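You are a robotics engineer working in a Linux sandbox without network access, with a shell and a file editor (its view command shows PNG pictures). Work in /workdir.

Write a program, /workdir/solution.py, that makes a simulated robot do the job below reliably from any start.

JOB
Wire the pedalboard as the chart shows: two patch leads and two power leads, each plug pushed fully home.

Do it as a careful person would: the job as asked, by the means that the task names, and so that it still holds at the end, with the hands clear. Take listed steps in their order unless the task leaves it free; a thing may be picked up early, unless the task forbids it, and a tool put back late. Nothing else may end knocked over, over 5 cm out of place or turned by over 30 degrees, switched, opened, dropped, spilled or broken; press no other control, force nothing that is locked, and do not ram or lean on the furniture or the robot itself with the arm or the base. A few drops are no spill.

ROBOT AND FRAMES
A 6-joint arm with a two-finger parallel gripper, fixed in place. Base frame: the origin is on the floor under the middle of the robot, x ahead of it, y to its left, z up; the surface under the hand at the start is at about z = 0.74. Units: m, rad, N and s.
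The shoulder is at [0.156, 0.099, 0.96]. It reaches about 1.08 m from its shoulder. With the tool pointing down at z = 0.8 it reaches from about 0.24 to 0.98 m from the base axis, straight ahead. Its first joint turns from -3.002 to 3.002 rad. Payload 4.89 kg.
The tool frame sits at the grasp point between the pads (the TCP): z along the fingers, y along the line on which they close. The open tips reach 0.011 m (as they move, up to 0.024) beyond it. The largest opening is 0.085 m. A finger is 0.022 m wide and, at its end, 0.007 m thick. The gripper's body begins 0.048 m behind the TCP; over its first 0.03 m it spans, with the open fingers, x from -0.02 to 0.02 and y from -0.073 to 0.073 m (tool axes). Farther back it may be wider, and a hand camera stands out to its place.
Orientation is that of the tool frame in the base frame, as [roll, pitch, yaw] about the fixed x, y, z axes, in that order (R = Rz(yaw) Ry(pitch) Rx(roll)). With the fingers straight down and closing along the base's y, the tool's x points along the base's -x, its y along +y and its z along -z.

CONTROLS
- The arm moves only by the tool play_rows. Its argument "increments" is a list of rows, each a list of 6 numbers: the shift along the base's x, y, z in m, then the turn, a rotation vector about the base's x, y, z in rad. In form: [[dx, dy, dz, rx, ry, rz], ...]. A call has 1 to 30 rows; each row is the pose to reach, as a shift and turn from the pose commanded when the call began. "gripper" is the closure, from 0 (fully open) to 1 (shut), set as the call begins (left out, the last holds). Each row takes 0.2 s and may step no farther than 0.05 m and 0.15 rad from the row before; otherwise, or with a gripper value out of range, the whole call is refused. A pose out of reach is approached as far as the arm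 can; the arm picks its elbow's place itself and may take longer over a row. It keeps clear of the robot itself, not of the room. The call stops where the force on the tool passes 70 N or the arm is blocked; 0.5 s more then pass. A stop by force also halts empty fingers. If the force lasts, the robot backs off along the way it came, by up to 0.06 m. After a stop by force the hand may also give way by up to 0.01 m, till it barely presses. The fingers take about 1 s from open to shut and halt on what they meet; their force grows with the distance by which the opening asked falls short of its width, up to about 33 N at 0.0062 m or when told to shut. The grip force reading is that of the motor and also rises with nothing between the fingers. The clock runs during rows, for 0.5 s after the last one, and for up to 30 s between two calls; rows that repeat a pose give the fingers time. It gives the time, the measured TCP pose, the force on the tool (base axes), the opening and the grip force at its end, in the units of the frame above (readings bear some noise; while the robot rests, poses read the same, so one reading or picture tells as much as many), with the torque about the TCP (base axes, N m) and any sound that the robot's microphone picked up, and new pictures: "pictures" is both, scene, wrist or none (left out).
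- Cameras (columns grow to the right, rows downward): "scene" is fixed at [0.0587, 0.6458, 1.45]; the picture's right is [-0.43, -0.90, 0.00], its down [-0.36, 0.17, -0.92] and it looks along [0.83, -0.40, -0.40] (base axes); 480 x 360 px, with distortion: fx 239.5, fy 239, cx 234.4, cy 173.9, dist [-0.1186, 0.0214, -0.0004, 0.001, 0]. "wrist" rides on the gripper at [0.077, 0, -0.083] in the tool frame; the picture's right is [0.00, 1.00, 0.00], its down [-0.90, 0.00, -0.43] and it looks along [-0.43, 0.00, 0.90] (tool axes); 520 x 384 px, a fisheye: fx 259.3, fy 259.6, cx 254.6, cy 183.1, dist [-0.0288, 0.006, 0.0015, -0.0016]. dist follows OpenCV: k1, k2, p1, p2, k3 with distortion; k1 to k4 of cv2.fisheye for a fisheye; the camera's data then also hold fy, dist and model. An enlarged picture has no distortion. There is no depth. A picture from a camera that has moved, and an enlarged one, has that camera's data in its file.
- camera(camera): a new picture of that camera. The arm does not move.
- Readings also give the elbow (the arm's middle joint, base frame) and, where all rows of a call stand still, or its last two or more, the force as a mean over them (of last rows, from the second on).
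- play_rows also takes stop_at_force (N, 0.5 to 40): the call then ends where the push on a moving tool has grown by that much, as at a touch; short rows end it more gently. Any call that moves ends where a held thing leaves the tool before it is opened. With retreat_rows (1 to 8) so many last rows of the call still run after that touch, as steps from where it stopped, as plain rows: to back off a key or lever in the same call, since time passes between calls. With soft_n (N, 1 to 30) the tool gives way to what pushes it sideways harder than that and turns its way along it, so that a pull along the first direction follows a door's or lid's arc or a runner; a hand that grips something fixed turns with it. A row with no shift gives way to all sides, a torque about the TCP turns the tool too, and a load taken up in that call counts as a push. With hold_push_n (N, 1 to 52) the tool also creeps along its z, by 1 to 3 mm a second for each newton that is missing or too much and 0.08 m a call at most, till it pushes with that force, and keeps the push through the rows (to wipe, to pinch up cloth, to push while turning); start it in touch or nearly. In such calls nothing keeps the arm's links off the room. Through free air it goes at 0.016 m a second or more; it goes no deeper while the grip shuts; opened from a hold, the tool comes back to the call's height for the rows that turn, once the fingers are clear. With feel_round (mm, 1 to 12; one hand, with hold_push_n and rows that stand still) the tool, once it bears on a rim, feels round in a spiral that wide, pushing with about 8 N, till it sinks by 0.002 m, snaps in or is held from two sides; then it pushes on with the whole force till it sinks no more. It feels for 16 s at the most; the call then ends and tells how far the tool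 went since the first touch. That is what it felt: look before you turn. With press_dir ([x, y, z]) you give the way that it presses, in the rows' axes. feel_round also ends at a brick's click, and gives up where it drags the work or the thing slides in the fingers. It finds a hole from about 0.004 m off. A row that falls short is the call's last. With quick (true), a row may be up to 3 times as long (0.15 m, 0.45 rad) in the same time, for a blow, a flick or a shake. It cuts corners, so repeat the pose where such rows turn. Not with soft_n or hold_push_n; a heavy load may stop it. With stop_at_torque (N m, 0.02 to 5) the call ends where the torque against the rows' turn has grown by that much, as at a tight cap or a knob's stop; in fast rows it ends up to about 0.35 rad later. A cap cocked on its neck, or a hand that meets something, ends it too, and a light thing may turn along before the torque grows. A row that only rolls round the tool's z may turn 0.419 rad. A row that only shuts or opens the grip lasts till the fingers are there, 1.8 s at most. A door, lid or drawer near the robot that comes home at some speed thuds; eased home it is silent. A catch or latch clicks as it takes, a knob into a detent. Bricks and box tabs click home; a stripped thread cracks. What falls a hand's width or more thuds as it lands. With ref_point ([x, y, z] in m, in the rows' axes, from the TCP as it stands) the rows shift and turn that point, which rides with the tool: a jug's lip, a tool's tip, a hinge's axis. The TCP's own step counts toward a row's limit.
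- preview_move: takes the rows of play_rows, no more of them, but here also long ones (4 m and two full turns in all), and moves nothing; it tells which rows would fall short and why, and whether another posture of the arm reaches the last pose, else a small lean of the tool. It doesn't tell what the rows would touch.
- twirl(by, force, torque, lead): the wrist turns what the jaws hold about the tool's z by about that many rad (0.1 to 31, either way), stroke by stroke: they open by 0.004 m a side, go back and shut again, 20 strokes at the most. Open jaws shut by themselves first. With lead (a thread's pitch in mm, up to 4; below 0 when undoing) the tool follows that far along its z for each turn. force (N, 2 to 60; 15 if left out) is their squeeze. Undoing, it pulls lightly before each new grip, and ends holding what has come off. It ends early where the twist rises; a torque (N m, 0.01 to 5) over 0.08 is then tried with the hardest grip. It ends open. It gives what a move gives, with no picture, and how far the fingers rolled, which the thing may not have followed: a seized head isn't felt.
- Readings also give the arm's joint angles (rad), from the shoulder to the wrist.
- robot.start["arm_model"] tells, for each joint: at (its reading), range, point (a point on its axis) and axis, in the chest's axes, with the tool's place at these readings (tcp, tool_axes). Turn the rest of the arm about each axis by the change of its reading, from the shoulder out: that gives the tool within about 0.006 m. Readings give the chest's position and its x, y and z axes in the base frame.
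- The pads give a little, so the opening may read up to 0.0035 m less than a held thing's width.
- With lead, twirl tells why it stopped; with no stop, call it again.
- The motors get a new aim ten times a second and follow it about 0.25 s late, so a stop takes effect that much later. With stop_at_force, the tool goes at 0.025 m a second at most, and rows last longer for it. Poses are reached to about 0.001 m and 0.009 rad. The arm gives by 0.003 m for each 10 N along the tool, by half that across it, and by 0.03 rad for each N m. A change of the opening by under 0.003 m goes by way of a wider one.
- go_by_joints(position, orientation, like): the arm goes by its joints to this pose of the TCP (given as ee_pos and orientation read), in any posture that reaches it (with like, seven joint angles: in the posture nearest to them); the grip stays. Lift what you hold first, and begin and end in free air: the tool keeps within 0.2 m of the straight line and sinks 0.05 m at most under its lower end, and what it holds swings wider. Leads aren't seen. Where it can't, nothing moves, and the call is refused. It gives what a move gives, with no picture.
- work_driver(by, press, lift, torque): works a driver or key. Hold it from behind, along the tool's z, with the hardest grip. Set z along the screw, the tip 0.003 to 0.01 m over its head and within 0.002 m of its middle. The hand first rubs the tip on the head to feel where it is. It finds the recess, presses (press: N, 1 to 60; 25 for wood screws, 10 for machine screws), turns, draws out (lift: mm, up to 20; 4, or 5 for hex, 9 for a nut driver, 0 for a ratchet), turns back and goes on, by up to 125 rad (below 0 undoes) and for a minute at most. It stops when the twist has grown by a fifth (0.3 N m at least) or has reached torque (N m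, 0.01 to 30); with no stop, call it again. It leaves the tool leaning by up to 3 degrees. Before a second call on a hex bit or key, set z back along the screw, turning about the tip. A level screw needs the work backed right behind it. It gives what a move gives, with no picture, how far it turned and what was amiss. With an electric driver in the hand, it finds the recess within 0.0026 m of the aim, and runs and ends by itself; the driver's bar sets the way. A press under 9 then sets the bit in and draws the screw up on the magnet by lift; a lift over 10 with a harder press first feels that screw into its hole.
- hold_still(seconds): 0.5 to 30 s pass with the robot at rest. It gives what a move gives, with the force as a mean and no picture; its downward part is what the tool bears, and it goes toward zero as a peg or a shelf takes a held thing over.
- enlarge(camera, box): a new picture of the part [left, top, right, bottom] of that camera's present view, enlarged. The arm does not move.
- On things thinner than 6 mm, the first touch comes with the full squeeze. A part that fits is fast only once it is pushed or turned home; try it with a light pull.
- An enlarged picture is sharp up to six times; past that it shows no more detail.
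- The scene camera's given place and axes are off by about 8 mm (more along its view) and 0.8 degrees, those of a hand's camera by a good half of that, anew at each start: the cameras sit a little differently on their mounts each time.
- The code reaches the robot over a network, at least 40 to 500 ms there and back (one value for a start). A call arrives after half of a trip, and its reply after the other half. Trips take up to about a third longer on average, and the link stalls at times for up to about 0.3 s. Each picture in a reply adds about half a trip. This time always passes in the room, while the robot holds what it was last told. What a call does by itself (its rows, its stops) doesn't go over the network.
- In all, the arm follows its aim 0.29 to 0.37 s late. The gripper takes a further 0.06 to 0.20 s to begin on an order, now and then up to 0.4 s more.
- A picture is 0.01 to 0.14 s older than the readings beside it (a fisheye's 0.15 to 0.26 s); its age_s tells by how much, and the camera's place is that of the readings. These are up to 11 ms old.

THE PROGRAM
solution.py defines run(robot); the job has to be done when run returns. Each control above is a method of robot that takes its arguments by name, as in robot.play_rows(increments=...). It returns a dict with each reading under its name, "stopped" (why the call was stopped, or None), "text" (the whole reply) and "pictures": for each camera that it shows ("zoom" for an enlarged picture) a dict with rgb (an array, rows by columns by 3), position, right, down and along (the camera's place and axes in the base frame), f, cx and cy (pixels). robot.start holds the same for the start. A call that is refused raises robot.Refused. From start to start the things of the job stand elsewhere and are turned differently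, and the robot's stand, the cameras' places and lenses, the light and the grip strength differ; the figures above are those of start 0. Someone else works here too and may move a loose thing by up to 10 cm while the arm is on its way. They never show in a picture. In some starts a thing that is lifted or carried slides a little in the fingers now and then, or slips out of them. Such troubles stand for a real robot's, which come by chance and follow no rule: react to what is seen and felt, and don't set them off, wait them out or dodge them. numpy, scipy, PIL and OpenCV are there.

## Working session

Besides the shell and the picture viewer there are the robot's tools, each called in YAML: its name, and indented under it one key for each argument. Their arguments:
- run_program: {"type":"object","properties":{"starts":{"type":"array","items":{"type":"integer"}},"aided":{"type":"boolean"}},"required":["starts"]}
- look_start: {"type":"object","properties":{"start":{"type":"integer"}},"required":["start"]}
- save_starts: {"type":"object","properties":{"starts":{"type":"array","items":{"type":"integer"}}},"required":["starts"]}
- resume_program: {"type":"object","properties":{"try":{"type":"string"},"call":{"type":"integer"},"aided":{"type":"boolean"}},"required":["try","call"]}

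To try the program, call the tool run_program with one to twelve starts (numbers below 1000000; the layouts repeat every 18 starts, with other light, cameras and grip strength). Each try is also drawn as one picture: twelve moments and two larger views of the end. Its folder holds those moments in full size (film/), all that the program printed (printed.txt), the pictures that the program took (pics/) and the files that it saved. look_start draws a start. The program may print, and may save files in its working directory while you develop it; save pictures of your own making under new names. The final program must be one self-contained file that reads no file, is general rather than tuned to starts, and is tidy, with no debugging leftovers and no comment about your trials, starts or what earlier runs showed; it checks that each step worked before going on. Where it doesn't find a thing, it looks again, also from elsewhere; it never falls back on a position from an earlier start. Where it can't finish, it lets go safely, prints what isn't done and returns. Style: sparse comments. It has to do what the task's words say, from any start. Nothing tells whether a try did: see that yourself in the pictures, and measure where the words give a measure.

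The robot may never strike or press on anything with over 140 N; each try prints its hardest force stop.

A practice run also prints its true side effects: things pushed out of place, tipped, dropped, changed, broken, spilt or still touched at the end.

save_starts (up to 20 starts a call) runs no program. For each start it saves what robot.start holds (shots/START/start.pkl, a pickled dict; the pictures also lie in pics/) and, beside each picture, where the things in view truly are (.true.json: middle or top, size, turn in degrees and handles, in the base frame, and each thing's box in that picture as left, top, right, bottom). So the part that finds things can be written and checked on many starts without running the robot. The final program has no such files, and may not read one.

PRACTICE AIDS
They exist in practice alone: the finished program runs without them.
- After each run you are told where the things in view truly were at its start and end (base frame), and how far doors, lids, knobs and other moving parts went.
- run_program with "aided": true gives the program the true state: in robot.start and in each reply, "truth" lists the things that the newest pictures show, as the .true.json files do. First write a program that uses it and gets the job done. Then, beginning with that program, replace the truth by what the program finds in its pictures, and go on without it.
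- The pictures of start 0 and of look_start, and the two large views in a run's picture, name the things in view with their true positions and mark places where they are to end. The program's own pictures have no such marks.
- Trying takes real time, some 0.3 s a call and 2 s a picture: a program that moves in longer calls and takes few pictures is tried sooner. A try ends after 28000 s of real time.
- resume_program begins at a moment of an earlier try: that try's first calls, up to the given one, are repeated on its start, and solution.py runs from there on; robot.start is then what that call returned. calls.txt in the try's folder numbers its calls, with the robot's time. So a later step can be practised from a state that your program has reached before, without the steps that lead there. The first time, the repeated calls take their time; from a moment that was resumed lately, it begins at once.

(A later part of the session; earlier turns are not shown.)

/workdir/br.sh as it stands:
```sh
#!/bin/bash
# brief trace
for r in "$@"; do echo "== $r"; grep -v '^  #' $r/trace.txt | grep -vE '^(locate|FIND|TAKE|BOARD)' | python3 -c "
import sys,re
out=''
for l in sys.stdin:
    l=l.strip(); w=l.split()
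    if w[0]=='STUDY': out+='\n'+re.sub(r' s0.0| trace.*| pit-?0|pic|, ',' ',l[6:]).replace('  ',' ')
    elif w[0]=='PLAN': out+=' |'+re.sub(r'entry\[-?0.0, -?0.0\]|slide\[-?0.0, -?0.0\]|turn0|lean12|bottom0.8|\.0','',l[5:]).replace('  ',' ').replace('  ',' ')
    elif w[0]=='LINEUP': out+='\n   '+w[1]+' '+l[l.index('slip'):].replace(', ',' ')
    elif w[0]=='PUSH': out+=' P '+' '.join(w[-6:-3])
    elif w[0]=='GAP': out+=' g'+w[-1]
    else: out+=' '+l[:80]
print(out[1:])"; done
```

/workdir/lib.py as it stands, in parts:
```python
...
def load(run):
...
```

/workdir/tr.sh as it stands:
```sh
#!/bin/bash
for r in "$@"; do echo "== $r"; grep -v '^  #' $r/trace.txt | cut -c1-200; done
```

```bash
cd /workdir; cp -r runs/013_* keep/; for s in 15 21; do ./tr.sh keep/013_start$s | grep -vE "FIND|TAKE|BOARD" | awk '/white/{f=1} f' | cut -c1-150 | head -42; done
```

```text
STUDY pic47 white(l87 d91 z5.6 yaw-31 pit-0 s0.0) err[-0.5, -0.7, -0.2] -0.7 tilt90 like 1.43 trace 17 balls 912
PLAN FINAL along28 lean12 bottom0.8 entry[-8.0, 12.0] slide[4.0, 9.0] turn0 cost2.6
LINEUP pic51 ('supply', 'A') ring [-0.0, 0.0, 0.4] slip -1.1 -0.0 err[0.3, 0.2, 0.3] 0.2 tilt90 w 0.0113
PUSH -3.0:-0.1 2.3:1.9 5.0:5.3 8.1:5.9 9.5:6.4 9.9:7.3 9.9:11.6 side 1.4 1.6
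locate [-0.6, -0.4, 0.0] 0.0
GAP pic54 ('supply', 'A') -0.4
STUDY pic56 white(l152 d23 z5.6 yaw28 pit0 s0.0) err[-2.0, -0.4, -0.2] 0.6 tilt90 like 0.97 trace 18 balls 487
PLAN TOW along99 lean0 bottom2.5 entry[0.0, 0.0] slide[-80.0, -4.0] turn0 cost20.9
!! slide stopped
STUDY pic60 white(l68 d137 z10.2 yaw40 pit-15 s0.0) err[-2.0, -0.6, 0.9] -4.6 tilt75 like 1.44 trace 20 balls 1143
PLAN TOW along22 lean0 bottom4.2 entry[-0.0, 8.0] slide[0.0, 0.0] turn0 cost9.1
STUDY pic65 white(l74 d142 z8.5 yaw42 pit-8 s0.0) err[-1.4, -0.0, 0.5] -1.3 tilt81 like 1.53 trace 21 balls 1003
PLAN FINAL along28 lean12 bottom4.6 entry[0.0, 0.0] slide[0.0, 0.0] turn0 cost1.0
!! TROUBLE line_up the white plug was held back or slipped out #249
locate [-24.8, -16.7, -0.2] 6.6
STUDY pic77 white(l101 d105 z9.4 yaw35 pit-9 s0.0) err[-2.1, -0.4, 1.1] -2.5 tilt80 like 1.49 trace 21 balls 726
PLAN FINAL along28 lean12 bottom5.5 entry[0.0, 0.0] slide[0.0, 0.0] turn0 cost0.5
LINEUP pic81 ('chorus', '9V') ring [-0.1, 0.3, 0.4] slip -0.4 -0.0 err[-2.3, 0.3, 1.1] -1.4 tilt91 w 0.0119
PUSH -3.1:0.2 1.7:3.2 3.5:6.3 7.6:5.9 8.4:8.7 8.5:10.9 8.9:14.0 side 2.3 1.8
locate [-24.6, -16.7, -0.2] 6.6
GAP pic87 ('chorus', '9V') 1.1
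PUSH 8.5:2.7 8.5:7.4 8.5:9.5 8.7:14.0 8.6:16.2 side -0.4 2.8
locate [-24.7, -16.6, -0.2] 6.6
GAP pic90 ('chorus', '9V') 0.7
PUSH 8.8:4.1 8.7:6.8 8.8:9.0 8.8:12.1 8.9:15.7 9.3:19.7 side 1.6 2.3
locate [-24.6, -16.7, -0.2] 6.6
GAP pic93 ('chorus', '9V') 0.2
STUDY pic95 purple(l-115 d51 z5.6 yaw-11 pit-0 s0.0) err[-1.4, -0.9, -0.4] 0.4 tilt90 like 1.46 trace 16 balls 656
PLAN FINAL along28 lean12 bottom0.8 entry[0.0, 0.0] slide[0.0, 0.0] turn0 cost0.4
LINEUP pic99 ('supply', 'B') ring [-0.1, 0.3, 0.7] slip 0.8 -0.0 err[-0.5, 0.0, 0.5] -0.1 tilt90 w 0.0113
PUSH -3.1:-0.1 2.2:0.4 4.1:3.4 6.1:6.5 7.8:7.0 9.9:5.9 10.7:5.8 11.0:8.6 11.1:12.0 side 0.7 0.8
locate [-24.4, -16.9, -0.2] 6.6
GAP pic102 ('supply', 'B') -0.4
STUDY pic104 purple(l-194 d66 z5.6 yaw-17 pit-0 s0.0) err[-0.6, -1.3, -0.4] 0.1 tilt90 like 1.48 trace 17 balls 282
PLAN FINAL along24 lean12 bottom0.8 entry[0.0, 0.0] slide[0.0, 0.0] turn0 cost0.0
LINEUP pic108 ('delay', '9V') ring [-0.1, 0.3, 0.6] slip -0.2 -0.0 err[-0.2, -0.5, 0.5] -0.5 tilt90 w 0.0111
PUSH -2.0:-0.2 2.8:2.3 5.0:5.2 7.9:6.4 9.1:6.1 10.0:5.9 10.4:10.3 10.4:12.1 side 2.9 1.7
locate [-24.7, -16.4, -0.2] 6.6
GAP pic111 ('delay', '9V') -0.3
locate [-24.6, -16.3, -0.2] 6.6
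GAP pic114 ('chorus', 'IN') 0.4
GAP pic115 ('fuzz', 'OUT') -0.1
STUDY pic46 white(l64 d81 z5.6 yaw-17 pit-0 s0.0) err[0.0, -1.3, -0.2] 0.4 tilt90 like 1.28 trace 16 balls 817
PLAN FINAL along24 lean12 bottom0.8 entry[8.0, -4.0] slide[0.0, 0.0] turn0 cost1.1
LINEUP pic50 ('supply', 'A') ring [-0.0, 0.0, 0.5] slip -0.5 -0.0 err[0.0, -0.5, 0.3] 0.5 tilt90 w 0.0115
PUSH -2.8:-0.3 2.2:2.6 5.1:5.5 7.8:6.0 8.3:6.0 9.8:5.6 10.0:10.4 10.0:15.8 side 0.3 0.5
locate [-0.4, -0.0, 0.0] 0.1
GAP pic53 ('supply', 'A') -0.1
STUDY pic55 white(l134 d58 z5.6 yaw33 pit0 s0.0) err[-1.3, -0.2, -0.2] -0.8 tilt90 like 1.25 trace 18 balls 579
PLAN TOW along71 lean0 bottom0.4 entry[0.0, 0.0] slide[-49.0, 50.0] turn0 cost15.1
!! slide stopped
STUDY pic59 white(l-65 d42 z41.7 yaw10 pit0 s0.0) err[-1.7, -1.2, 0.9] 1.0 tilt90 like 1.43 trace 14 balls 646
PLAN FINAL along28 lean20 bottom36.9 entry[0.0, 0.0] slide[0.0, 0.0] turn0 cost2.6
!! slide stopped
STUDY pic64 white(l73 d99 z5.6 yaw48 pit0 s0.0) err[-1.4, -0.4, -0.2] -0.1 tilt90 like 1.24 trace 20 balls 1037
PLAN FINAL along24 lean12 bottom0.8 entry[8.0, 4.0] slide[0.0, 0.0] turn0 cost2.6
!! TROUBLE take something was in the way of the white plug #240
locate [-35.3, -25.3, -0.2] 10.1
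STUDY pic77 white(l107 d45 z5.6 yaw39 pit0 s0.0) err[-1.5, -0.5, -0.4] 0.2 tilt90 like 1.23 trace 16 balls 557
PLAN TOW along98 lean0 bottom0.4 entry[-0.0, -8.0] slide[-59.0, -9.0] turn0 cost18.5
STUDY pic81 white(l60 d86 z5.6 yaw32 pit0 s0.0) err[-1.5, -0.5, -0.4] -0.2 tilt90 like 1.28 trace 21 balls 868
PLAN FINAL along24 lean12 bottom0.8 entry[0.0, 0.0] slide[0.0, 0.0] turn0 cost3.4
LINEUP pic85 ('chorus', '9V') ring [-0.0, 0.0, 0.5] slip 0.3 -0.0 err[-0.0, -0.1, -0.3] 0.6 tilt90 w 0.0113
PUSH -3.2:-0.1 1.9:1.7 4.6:3.6 7.5:5.4 8.8:5.9 9.8:6.4 10.6:7.4 10.6:12.2 side 2.2 1.4
locate [-35.4, -25.3, -0.2] 10.1
GAP pic88 ('chorus', '9V') -0.5
STUDY pic91 purple(l-125 d84 z5.6 yaw-18 pit-0 s0.0) err[-1.2, -1.9, -0.4] -0.2 tilt90 like 1.07 trace 16 balls 592
PLAN FINAL along24 lean12 bottom0.8 entry[0.0, 16.0] slide[0.0, 0.0] turn0 cost1.9
LINEUP pic95 ('supply', 'B') ring [-0.1, 0.3, 0.3] slip -0.4 -0.0 err[0.3, 0.0, -0.2] -0.3 tilt90 w 0.0113
PUSH -3.9:-0.4 1.4:0.7 4.4:4.9 8.3:6.5 9.1:6.1 9.9:6.4 10.0:10.8 9.9:13.3 side 0.9 1.2
locate [-35.1, -25.3, -0.2] 10.1
GAP pic101 ('supply', 'B') -0.1
STUDY pic103 purple(l-204 d105 z5.6 yaw-35 pit-0 s0.0) err[-0.8, -1.1, -0.4] 0.3 tilt90 like 1.58 trace 20 balls 375
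PLAN FINAL along24 lean12 bottom0.8 entry[0.0, 0.0] slide[0.0, 0.0] turn0 cost0.0
LINEUP pic107 ('delay', '9V') ring [-0.0, 0.2, 0.3] slip -0.9 -0.0 err[1.0, -0.1, 0.2] 0.4 tilt90 w 0.0109
PUSH -2.9:-0.1 2.2:1.9 3.9:4.6 7.2:6.3 8.7:6.0 9.2:6.0 9.6:6.7 9.6:10.6 9.6:12.7 side 1.4 -0.2
locate [-35.1, -24.9, -0.2] 10.1
GAP pic110 ('delay', '9V') -0.2
locate [-35.1, -24.7, -0.2] 10.1
GAP pic113 ('chorus', 'IN') 0.3
GAP pic114 ('fuzz', 'OUT') 0.1
GAP pic115 ('delay', 'IN') -0.1
GAP pic116 ('chorus', 'OUT') -0.2
GAP pic117 ('supply', 'A') 1.0
```

View /workdir/runs/013_start21/film.png

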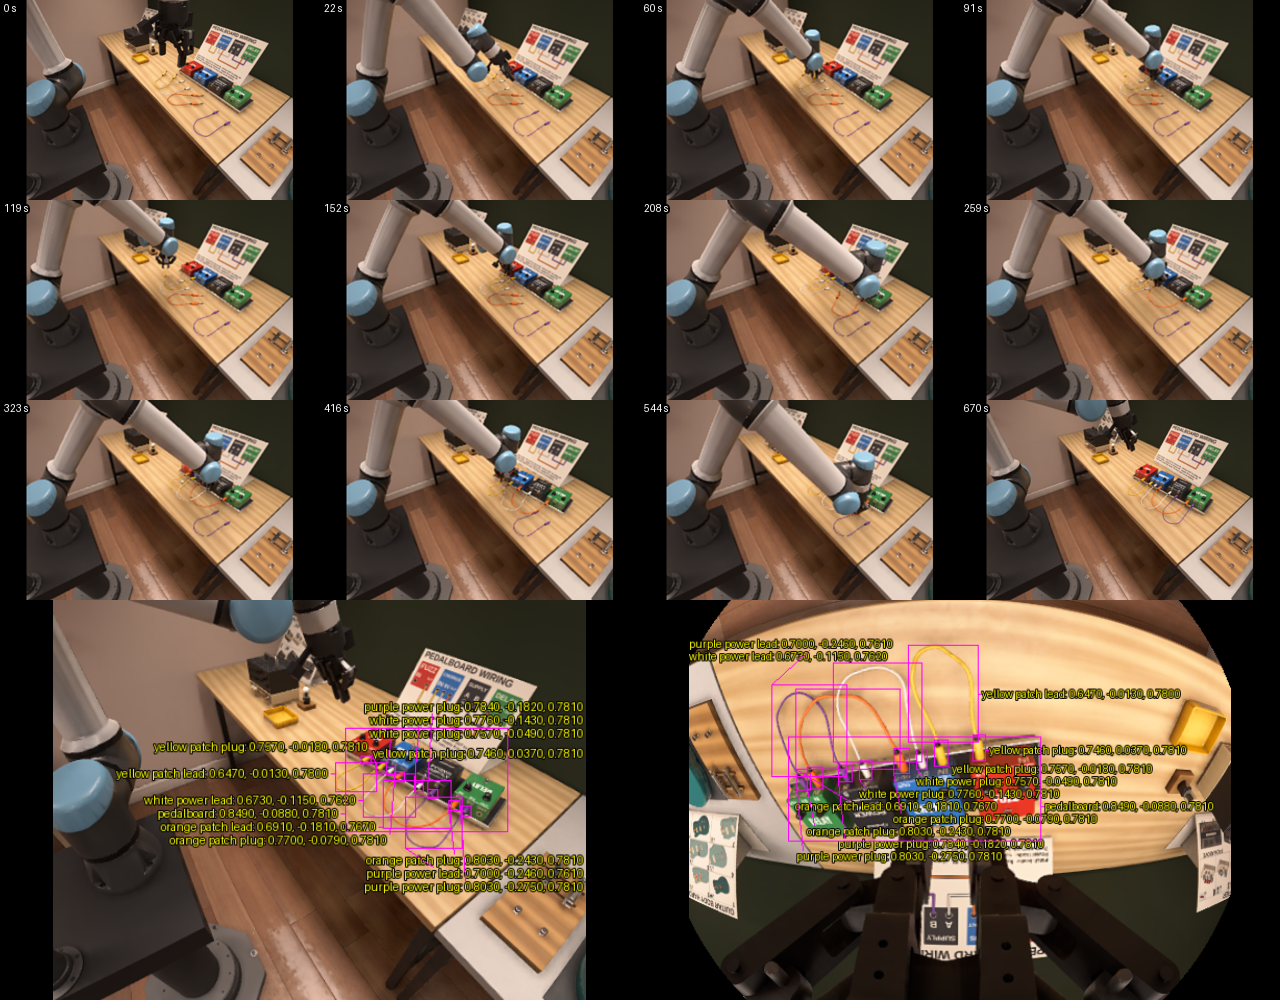

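```bash
cd /workdir; for s in 15 21; do grep -A8 -m1 "PLAN TOW" keep/013_start$s/trace.txt | cut -c1-330;  grep -A6 -m1 "slide stopped" keep/013_start$s/trace.txt | cut -c1-200; done; python3 - <<'E'
import pickle,numpy as np
for s in (15,21):
    L=pickle.load(open(f'keep/013_start{s}/log.pkl','rb'))['log']; last=None
    for e in L:
        for t in (e.get('truth') or []) if e['pictures'] else []:
            if t['name']=='pedalboard':
                c=np.array(t['centre'])
                if last is not None and np.linalg.norm(c-last[0])>0.002: print(s,last[1],e['n'],(c-last[0]).round(3))
                last=(c,e['n'])
E
```

```text
PLAN TOW along99 lean0 bottom2.5 entry[0.0, 0.0] slide[-80.0, -4.0] turn0 cost20.9
  #212 play10 ['travel', 'take'] {'gripper': 0.8588235294117648} t397.1 p[0.7166, 0.0396, 0.8181] F[0.05, 0.04, 0.0] w0.0116  
  #213 play11 ['take', 'g'] {'stop_at_force': 7} t400.1 p[0.7151, 0.0394, 0.7788] F[0.0, 0.01, -0.01] w0.0116  
  #214 play6 ['take', 'g'] {'stop_at_force': 4} t402.2 p[0.7147, 0.0385, 0.7661] F[0.1, 0.4, -0.2] w0.0116  
  #215 play3 ['grip', 'take'] {'gripper': 1.0} t404.0 p[0.7147, 0.0385, 0.7661] F[0.01, -0.02, -0.2] w0.0025  
TAKE 0.0025
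  #216 play19 ['slide', 'g'] {'stop_at_force': 5} t408.6 p[0.6554, 0.0012, 0.7743] F[3.1, 0.9, 1.0] w0.0025 stopped in row 19: the force on the tool changed by as much as was asked; the commanded pose now lies on the row's line, as far along as the tool got 
!! slide stopped
  #217 play3 ['put_down', 'g'] {'stop_at_force': 3} t410.0 p[0.6564, 0.0021, 0.7648] F[5.5, 1.3, 0.8] w0.0025  
!! slide stopped
  #217 play3 ['put_down', 'g'] {'stop_at_force': 3} t410.0 p[0.6564, 0.0021, 0.7648] F[5.5, 1.3, 0.8] w0.0025  
  #218 play3 ['grip', 'put_down'] {'gripper': 0.8588235294117648} t412.5 p[0.658, 0.0022, 0.7659] F[1.94, 0.64, 0.47] w0.0118  
  #219 play10 ['travel', 'look_down']  t415.3 p[0.7043, -0.0788, 0.9845] F[-0.12, -0.06, 0.35] w0.0118  
  #220 enlarge pic59 ['look_down', 'find']
FIND pic59 white(l71 d134 z5.6 yaw37 pit0 s1.2)
  #221 play7 ['travel', 'look_down']  t418.4 p[0.7343, -0.0778, 0.8891] F[0.42, 0.29, -0.26] w0.0118  
PLAN TOW along71 lean0 bottom0.4 entry[0.0, 0.0] slide[-49.0, 50.0] turn0 cost15.1
  #207 play11 ['travel', 'take'] {'gripper': 0.8588235294117648} t353.3 p[0.7138, 0.0264, 0.82] F[0.26, 0.04, -0.21] w0.012  
  #208 play11 ['take', 'g'] {'stop_at_force': 7} t356.2 p[0.7145, 0.0257, 0.7755] F[0.17, -0.07, -0.01] w0.012  
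  #209 play5 ['take', 'g'] {'stop_at_force': 4} t357.9 p[0.7143, 0.0257, 0.7645] F[-0.5, 0.1, -0.6] w0.012  
  #210 play3 ['grip', 'take'] {'gripper': 1.0} t359.6 p[0.7143, 0.0257, 0.7645] F[-0.01, -0.17, 0.08] w0.0026  
TAKE 0.0026
  #211 play17 ['slide', 'g'] {'stop_at_force': 5} t364.0 p[0.6491, 0.0385, 0.7719] F[3.4, -0.1, 1.0] w0.0026 stopped in row 17: the force on the tool changed by as much as was asked; the commanded pose now lies on the row's line, as far along as the tool got 
!! slide stopped
  #212 play2 ['put_down', 'g'] {'stop_at_force': 3} t365.1 p[0.6499, 0.038, 0.7654] F[2.9, -0.4, 0.3] w0.0026  
!! slide stopped
  #212 play2 ['put_down', 'g'] {'stop_at_force': 3} t365.1 p[0.6499, 0.038, 0.7654] F[2.9, -0.4, 0.3] w0.0026  
  #213 play3 ['grip', 'put_down'] {'gripper': 0.8588235294117648} t366.8 p[0.6503, 0.0389, 0.7652] F[4.63, 0.16, 1.03] w0.0124  
  #214 play11 ['travel', 'look_down']  t369.7 p[0.7056, -0.081, 0.9842] F[0.02, 0.01, 0.09] w0.0124  ['heard: thud']
  #215 enlarge pic58 ['look_down', 'find']
FIND pic58 white(l-73 d24 z5.6 yaw8 pit0 s1.2)
  #216 play8 ['travel', 'look_down']  t372.7 p[0.8479, -0.0767, 0.8911] F[0.76, -0.41, 0.13] w0.0124  
15 211 220 [-0.025 -0.008  0.   ]
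21 206 215 [-0.037 -0.013  0.   ]
```

```bash
cd /workdir; ls; wc -l src/*.py; cat build.sh
```

```text
__pycache__
base.py
br.sh
build.sh
cal0.py
cal1.py
cal10.pkl
col.py
dims.py
e1.py
fallback_012.py
keep
lib.py
mos.py
mount10.pkl
pics
runs
sa.py
shots
solution.py
src
src_012
start0
sv.py
t1.py
t2.py
t3.py
t4.py
t5.py
tl.py
tr.sh
v
w1.py
w2.py
w3.py
w4.py
w5.py
  159 src/10_core.py
  138 src/20_board.py
   75 src/30_plug.py
  182 src/40_sight.py
  255 src/50_clutter.py
  360 src/60_job.py
   27 src/dev.py
   57 src/dev_wrap.py
   41 src/e_common.py
   95 src/e_data.py
   37 src/e_survey.py
   31 src/e_test.py
 1457 total
#!/bin/bash
# build.sh dev|final
cd /workdir
if [ "$1" = final ]; then cat src/[1-9]0_*.py > solution.py; else cat src/[1-9]0_*.py src/dev.py src/dev_wrap.py > solution.py; fi
python3 -m py_compile solution.py && wc -l solution.py
```

```bash
cd /workdir; cat src/10_core.py src/20_board.py src/30_plug.py
```

```text
"""Wire the pedalboard: two patch leads, then two power leads."""
import cv2
import numpy as np
from scipy import ndimage
from scipy.optimize import least_squares
from scipy.spatial.transform import Rotation as Rot

MM, DEG = 1e-3, np.pi / 180
UP = np.array([0.0, 0.0, 1.0])
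TABLE_Z = 0.74
SHOULDER = np.array([0.06, 0.0, 0.96])
CAM_PLACE = np.array([0.077, 0.0, -0.0835])
CAM_AXES = np.array([[0.0, 1.0, 0.0], [-0.9026, 0.0, -0.4305], [-0.4305, 0.0, 0.9026]])


class Trouble(Exception):
    """A step did not work out."""


def heading(yaw, pitch=0.0):
    return np.array([np.cos(yaw) * np.cos(pitch), np.sin(yaw) * np.cos(pitch), np.sin(pitch)])


def wrap(angle):
    return (angle + np.pi) % (2 * np.pi) - np.pi


def hand_turn(yaw, lean):
    """Fingers down, leaning forward by `lean` along the heading `yaw`."""
    return Rot.from_euler('ZY', [yaw, -lean]) * Rot.from_euler('y', np.pi)


def closure(opening):
    return float(np.clip(1 - opening / 0.085, 0, 1))


def in_reach(p, R):
    wrist = p - 0.242 * R.apply(UP) - SHOULDER
    return np.hypot(np.hypot(wrist[0], wrist[1]) - 0.108, wrist[2]) < 0.79


class View:
    """A wrist picture with its camera, corrected by the mount's error."""

    def __init__(self, pic, mount):
        self.pic = pic
        self.rgb = pic.get('rgb')
        axes = np.array([pic['right'], pic['down'], pic['along']], float)
        self.tool_R = Rot.from_matrix(axes.T @ CAM_AXES)
        self.place = np.asarray(pic['position'], float) + mount[:3] @ axes
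        self.axes = Rot.from_rotvec(mount[3:]).as_matrix().T @ axes
        self.f = np.array([pic['f'], pic.get('fy', pic['f'])], float)
        self.centre = np.array([pic['cx'], pic['cy']], float)
        self.dist = pic['dist'] if pic.get('model') == 'fisheye' else None

    def bend(self, angle):
        return angle * (1 + sum(k * angle ** (2 * i + 2) for i, k in enumerate(self.dist)))

    def project(self, points):
        q = (np.asarray(points) - self.place) @ self.axes.T
        if self.dist is None:
            scale = 1 / np.maximum(q[..., 2], 1e-4)
        else:
            r = np.hypot(q[..., 0], q[..., 1]) + 1e-12
            scale = self.bend(np.arctan2(r, q[..., 2])) / r
        return q[..., :2] * scale[..., None] * self.f + self.centre

    def on_level(self, pixels, z):
        """Where the pixels' rays meet the level z."""
        xy = (np.asarray(pixels, float) - self.centre) / self.f
        depth = np.ones_like(xy[..., :1])
        if self.dist is not None:
            r = angle = np.linalg.norm(xy, axis=-1, keepdims=True) + 1e-12
            for _ in range(6):
                angle = angle + r - self.bend(angle)
            depth = r / np.tan(angle)
        rays = np.concatenate([xy, depth], axis=-1) @ self.axes
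        return self.place + rays * (z - self.place[2]) / np.minimum(rays[..., 2:], -1e-3)

    def shows(self, points):
        uv = self.project(points)
        return np.all((uv >= 1) & (uv <= np.array(self.rgb.shape[1::-1]) - 2), axis=-1)

    def sample(self, points, image=None):
        """The picture's values at a 2-D array of points."""
        uv = self.project(points).astype(np.float32)
        image = self.rgb if image is None else image
        return cv2.remap(image.astype(np.float32), uv[..., 0], uv[..., 1], cv2.INTER_LINEAR)


class Arm:
    def __init__(self, robot):
        self.robot = robot
        self.lens = {k: v for k, v in robot.start['pictures']['wrist'].items() if k != 'rgb'}
        self.size = robot.start['pictures']['wrist']['rgb'].shape[1::-1]
        self.mount, self.closure = np.zeros(6), 0.0
        self.read(robot.start)
        self.aim_p, self.aim_R, self.samples = self.p, self.R, 1

    def read(self, reply):
        self.reply = reply
        self.p = np.array(reply['ee_pos'], float)
        self.R = Rot.from_euler('xyz', reply['orientation'])
        self.force = np.array(reply.get('mean force', reply['force']), float)
        self.width = reply['grip_width']

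    def move(self, *poses, step=0.04, hold=0, free=True, **options):
        """Go through (place, turn) poses. False if the move was stopped."""
        path, p0, R0 = [], self.aim_p, self.aim_R
        for p, R in poses:
            turn = (R * R0.inv()).as_rotvec()
            n = int(max(1, np.ceil(np.linalg.norm(p - p0) / step),
                        np.ceil(np.linalg.norm(turn) / min(0.13, max(0.04, 5 * step)))))
            path += [(p0 + (p - p0) * k / n, Rot.from_rotvec(turn * k / n) * R0) for k in range(1, n + 1)]
            p0, R0 = p, R
        path += [(p0, R0)] * hold
        while path:
            part, path = path[:20], path[20:]
            rows = [np.r_[p - self.aim_p, (R * self.aim_R.inv()).as_rotvec()].tolist() for p, R in part]
            self.read(self.robot.play_rows(increments=rows, **options))
            self.closure = options.pop('gripper', self.closure)
            if self.reply['stopped']:
                self.aim_p, self.aim_R, self.samples = self.p, self.R, 1
                return False
            self.aim_p, self.aim_R = part[-1]
        if free and poses:
            # The joints move in coarse steps, so the commanded pose is known only as a mean of readings.
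            self.samples = min(self.samples + 1, 6)
            self.aim_p = self.aim_p + (self.p - self.aim_p) / self.samples
            self.aim_R = Rot.from_rotvec((self.R * self.aim_R.inv()).as_rotvec() / self.samples) * self.aim_R
        return True

    def shift(self, by, **options):
        return self.move((self.aim_p + by, self.aim_R), **options)

    def grip(self, opening):
        self.move(hold=3, gripper=closure(opening))

    def rest(self):
        self.read(self.robot.hold_still(seconds=0.5))

    def look(self):
        return View(self.robot.camera(camera='wrist')['pictures']['wrist'], self.mount)

    def zoom(self, target, radius):
        """An enlarged picture of a ball of that radius round the target."""
        axes = self.R.apply(CAM_AXES)
        view = View(dict(self.lens, position=self.p + self.R.apply(CAM_PLACE),
                         right=axes[0], down=axes[1], along=axes[2]), self.mount)
        half = np.clip(view.f[0] * np.arctan(radius / np.linalg.norm(target - view.place)), 30, 170)
        middle = np.clip(view.project(target), half, np.array(self.size) - half)
        box = [int(round(v)) for v in (*(middle - half), *(middle + half))]
        return View(self.robot.enlarge(camera='wrist', box=box)['pictures']['zoom'], self.mount)

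    @staticmethod
    def facing(target, yaw, lean, distance):
        """The pose from which the camera looks straight at the target."""
        R = hand_turn(yaw, lean)
        return target - R.apply(CAM_AXES[2] * distance + CAM_PLACE), R


# Sockets along the pedals' common front, in mm to the left of the board's middle.
PEDALS = {
    'fuzz': {'IN': 205.2, 'OUT': 142.8},
    'chorus': {'IN': 87.2, '9V': 56.0, 'OUT': 24.8},
    'supply': {'A': -38.8, 'B': -79.1},
    'delay': {'IN': -142.8, '9V': -174.0, 'OUT': -205.2},
}
SOCKET_HEIGHT = 0.0412


def pedal_middle(pedal):
    return np.mean(list(PEDALS[pedal].values())) * MM


def ring_pattern(label, pitch):
    """Zero-mean template of a socket and the disc that it covers."""
    jack = label in ('IN', 'OUT')
    reach = 6.6 if jack else 5.1
    g = np.arange(-int(reach * MM / pitch), int(reach * MM / pitch) + 1) * pitch / MM
    r = np.hypot(g[None], g[:, None])
    edge = lambda at: np.tanh((r - at) / 0.35)
    disc = (r <= reach).astype(np.float32)
    shape = edge(3.65) if jack else edge(3.1) - edge(3.9)
    shape = (shape - (shape * disc).sum() / disc.sum()) * disc
    return (shape / np.linalg.norm(shape)).astype(np.float32), disc


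def ring_match(grey, label, pitch):
    shape, disc = ring_pattern(label, pitch)
    total = cv2.filter2D(grey, -1, disc)
    spread = cv2.filter2D(grey * grey, -1, disc) - total * total / disc.sum()
    return cv2.filter2D(grey, -1, shape) / np.sqrt(np.maximum(spread, 0) + 4 * disc.sum())


def peak(score):
    """Sub-pixel (row, column) and height of a map's maximum."""
    i, j = np.unravel_index(score[1:-1, 1:-1].argmax(), np.array(score.shape) - 2)
    bump = lambda a, b, c: np.clip((a - c) / min(2 * (a - 2 * b + c), -1e-9), -1, 1)
    return (np.array([i + 1 + bump(*score[i:i + 3, j + 1]), j + 1 + bump(*score[i + 1, j:j + 3])]),
            score[i + 1, j + 1])


class Board:
    """The pedalboard: the middle of its row of sockets and the heading into them."""

    def __init__(self, middle, yaw):
        self.middle, self.yaw = np.array(middle, float), yaw
        self.inward, self.left = heading(yaw), heading(yaw + np.pi / 2)
        self.table = self.middle[2] - SOCKET_HEIGHT

    def at(self, left, inward=0.0, up=0.0):
        return self.middle + left * self.left + inward * self.inward + up * UP

    def socket(self, pedal, label):
        return self.at(PEDALS[pedal][label] * MM)

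    def front(self, view, middle, half_width, half_height, pitch):
        """The picture, laid flat on the pedals' front round `middle`."""
        across = np.arange(-round(half_width / pitch), round(half_width / pitch) + 1) * pitch
        up = np.arange(-round(half_height / pitch), round(half_height / pitch) + 1) * pitch
        grid = middle + across[None, :, None] * self.left + up[:, None, None] * UP
        return view.sample(grid, view.rgb.min(axis=2))

    def ring(self, view, near, label, slack):
        """Where on the front a socket shows within `slack` of `near`, and how well."""
        pitch = 0.2 * MM
        k = round(7 * MM / pitch)
        score = ring_match(self.front(view, near, slack + 7 * MM, slack + 7 * MM, pitch), label, pitch)[k:-k, k:-k]
        spot, quality = peak(score)
        up, left = (spot - (np.array(score.shape) - 1) / 2) * pitch
        return near + up * UP + left * self.left, quality

    def rings(self, view, pedal, slack, labels=None):
        """Pixels of a pedal's sockets, found together as a row."""
        pitch, best = 0.4 * MM, (0.0, None)
        labels = list(labels or PEDALS[pedal])
        offsets = {s: PEDALS[pedal][s] * MM - pedal_middle(pedal) for s in labels}
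        for depth in np.linspace(-slack, slack, 2 * int(slack / 0.006) + 3):
            middle = self.at(pedal_middle(pedal), depth)
            grey = self.front(view, middle, slack + 0.04, 0.02, pitch)
            score = np.mean([np.roll(cv2.dilate(ring_match(grey, s, pitch), np.ones((5, 5))),
                                     -round(offsets[s] / pitch), axis=1) for s in labels], axis=0)[18:-18, 98:-98]
            spot, quality = peak(cv2.GaussianBlur(score, (0, 0), 1.5))
            up, left = (spot - (np.array(score.shape) - 1) / 2) * pitch
            if quality > best[0]:
                best = quality, middle + up * UP + left * self.left
        if best[0] < 0.55:
            return {}
        found = {s: self.ring(view, best[1] + offsets[s] * self.left, s, 2.5 * MM) for s in labels}
        return {s: view.project(spot) for s, (spot, quality) in found.items() if quality > 0.6}


def spot_board(view):
    """The board's rough place, from the row of red, blue and green pedals."""
    r, g, b = cv2.GaussianBlur(view.rgb.astype(np.float32), (0, 0), 1).transpose(2, 0, 1) + 4
    masks = {'fuzz': (r > 2.1 * g) & (r > 2.1 * b) & (r > 50),
             'chorus': (b > 1.3 * r) & (b > 1.03 * g) & (b > 45),
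             'delay': (g > 1.17 * r) & (g > 1.25 * b) & (g > 45)}
    spots = []
    for mask in masks.values():
        mask = cv2.morphologyEx(mask.astype(np.uint8), cv2.MORPH_OPEN, np.ones((2, 2)))
        mask = cv2.morphologyEx(mask, cv2.MORPH_CLOSE, np.ones((5, 5)))
        _, _, stats, middles = cv2.connectedComponentsWithStats(mask)
        big = [i for i in np.argsort(-stats[1:, 4])[:6] + 1 if stats[i, 4] > 120]
        spots.append([view.on_level(middles[i], TABLE_Z + 0.058) for i in big])
    lefts, best = np.array([pedal_middle(p) for p in masks]), (0.03, None)
    for row in ([a, b, c] for a in spots[0] for b in spots[1] for c in spots[2]):
        along = row[0] - row[2]
        yaw = np.arctan2(along[1], along[0]) - np.pi / 2
        middles = np.array(row) - lefts[:, None] * heading(yaw + np.pi / 2)
        middle = middles.mean(axis=0) - 0.047 * heading(yaw)
        misfit = np.linalg.norm(middles - middles.mean(axis=0), axis=1).max()
        if misfit < best[0] and abs(wrap(yaw)) < 1.0 and np.hypot(*middle[:2]) < 1.1:
            best = misfit, Board([*middle[:2], TABLE_Z + SOCKET_HEIGHT], wrap(yaw))
    return best[1]


def fit_board(board, sightings, mount, calibrate):
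    """Fit the board, and if asked the camera's mount, to (picture, pedal, pixels) sightings."""
    def unpack(x):
        return Board(board.middle + x[:3] * MM, board.yaw + x[3] * MM), (mount + x[4:] * MM if calibrate else mount)

    def misses(x):
        trial, trial_mount = unpack(x)
        out = []
        for pic, pedal, pixels in sightings:
            view = View(pic, trial_mount)
            for label, pixel in pixels.items():
                spot = trial.socket(pedal, label)
                out += list((view.project(spot) - pixel) / view.f * np.linalg.norm(spot - view.place) / MM)
        return np.array(out)

    spread = np.array([50, 50, 0.2, 60, 4, 4, 7, 7, 7, 7]) if calibrate else np.array([10, 10, 0.01, 15])
    x = least_squares(lambda x: np.r_[misses(x) / 0.15, x / spread], np.zeros(len(spread)),
                      loss='soft_l1', f_scale=2.0).x
    return (*unpack(x), np.sqrt(np.mean(misses(x) ** 2)) * MM)


class Kind:
    """A plug's make: a pin, an eight-sided body and a black boot. Given in mm, kept in m."""

    def __init__(self, pin, pin_r, body, half, boot, boot_r, cable_r, holds, force):
        self.pin, self.pin_r, self.half, self.cable_r = pin * MM, pin_r * MM, half * MM, cable_r * MM
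        self.rear, self.length = (pin + body) * MM, (pin + body + boot) * MM
        self.middle = (self.pin + self.rear) / 2
        self.holds, self.force = np.array(holds) * MM, force
        self.edges = np.array([(self.pin - 0.4 * MM, self.half, -1), (self.rear, boot_r[0] * MM, 1),
                               (self.length, boot_r[1] * MM, -1)])
        corner = half / np.cos(np.pi / 8)
        self.parts = {
            'pin': self.solid(16, [(0, 0.4 * pin_r), (1.6, pin_r), (pin, pin_r)]),
            'body': self.solid(8, [(pin, corner - 0.8), (pin + 0.8, corner),
                                   (pin + body - 2.2, corner), (pin + body, 0.68 * corner)]),
            'boot': self.solid(16, [(pin + body, boot_r[0]), (pin + body + boot, boot_r[1])]),
            'cable': self.solid(16, [(pin + body + boot, cable_r), (pin + body + boot + 6, cable_r)]),
        }

    def solid(self, sides, rings):
        turn = (np.arange(sides) + 0.5) * 2 * np.pi / sides
        return np.array([[self.middle - back * MM, r * MM * np.cos(a), r * MM * np.sin(a)]
                         for back, r in rings for a in turn])


PATCH = Kind(pin=30, pin_r=3.17, body=34, half=6.65, boot=9.2, boot_r=(4.0, 3.0), cable_r=2.5,
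             holds=(48, 45, 52, 56), force=13)
POWER = Kind(pin=9.5, pin_r=2.75, body=25.5, half=5.58, boot=9.4, boot_r=(3.3, 2.2), cable_r=2.0,
             holds=(24.5, 28), force=11)

# The chart: each lead's make and its two sockets, from left to right.
LEADS = {
    'yellow': (PATCH, [('fuzz', 'OUT'), ('chorus', 'IN')]),
    'orange': (PATCH, [('chorus', 'OUT'), ('delay', 'IN')]),
    'white': (POWER, [('chorus', '9V'), ('supply', 'A')]),
    'purple': (POWER, [('supply', 'B'), ('delay', '9V')]),
}


class Plug:
    """A plug's pose: the middle of its body and its turn, x toward the tip."""

    def __init__(self, colour, middle, turn):
        self.colour, self.kind = colour, LEADS[colour][0]
        self.middle, self.turn = np.array(middle, float), turn
        self.axis, self.side, _ = turn.as_matrix().T
        self.yaw, self.pitch = np.arctan2(self.axis[1], self.axis[0]), np.arcsin(np.clip(self.axis[2], -1, 1))

    @classmethod
    def level(cls, colour, middle, yaw):
        return cls(colour, middle, Rot.from_euler('z', yaw))

    @classmethod
    def seated(cls, colour, board, socket):
        kind = LEADS[colour][0]
        return cls.level(colour, board.socket(*socket) - (kind.middle - kind.pin) * board.inward, board.yaw)

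    def at(self, back):
        """The point on the axis that far behind the tip."""
        return self.middle + np.multiply.outer(self.kind.middle - np.asarray(back), self.axis)

    def place(self, points):
        return self.middle + points @ self.turn.as_matrix().T

    def nudged(self, by):
        """Shifted along its own x, y, z, then turned about its own z and y."""
        return Plug(self.colour, self.place(np.array(by[:3])), self.turn * Rot.from_euler('ZY', by[3:]))

    def carried(self, p, R):
        return Plug(self.colour, p + R.apply(self.middle), R * self.turn)

    def seen_from(self, p, R):
        return Plug(self.colour, R.inv().apply(self.middle - p), R.inv() * self.turn)
```

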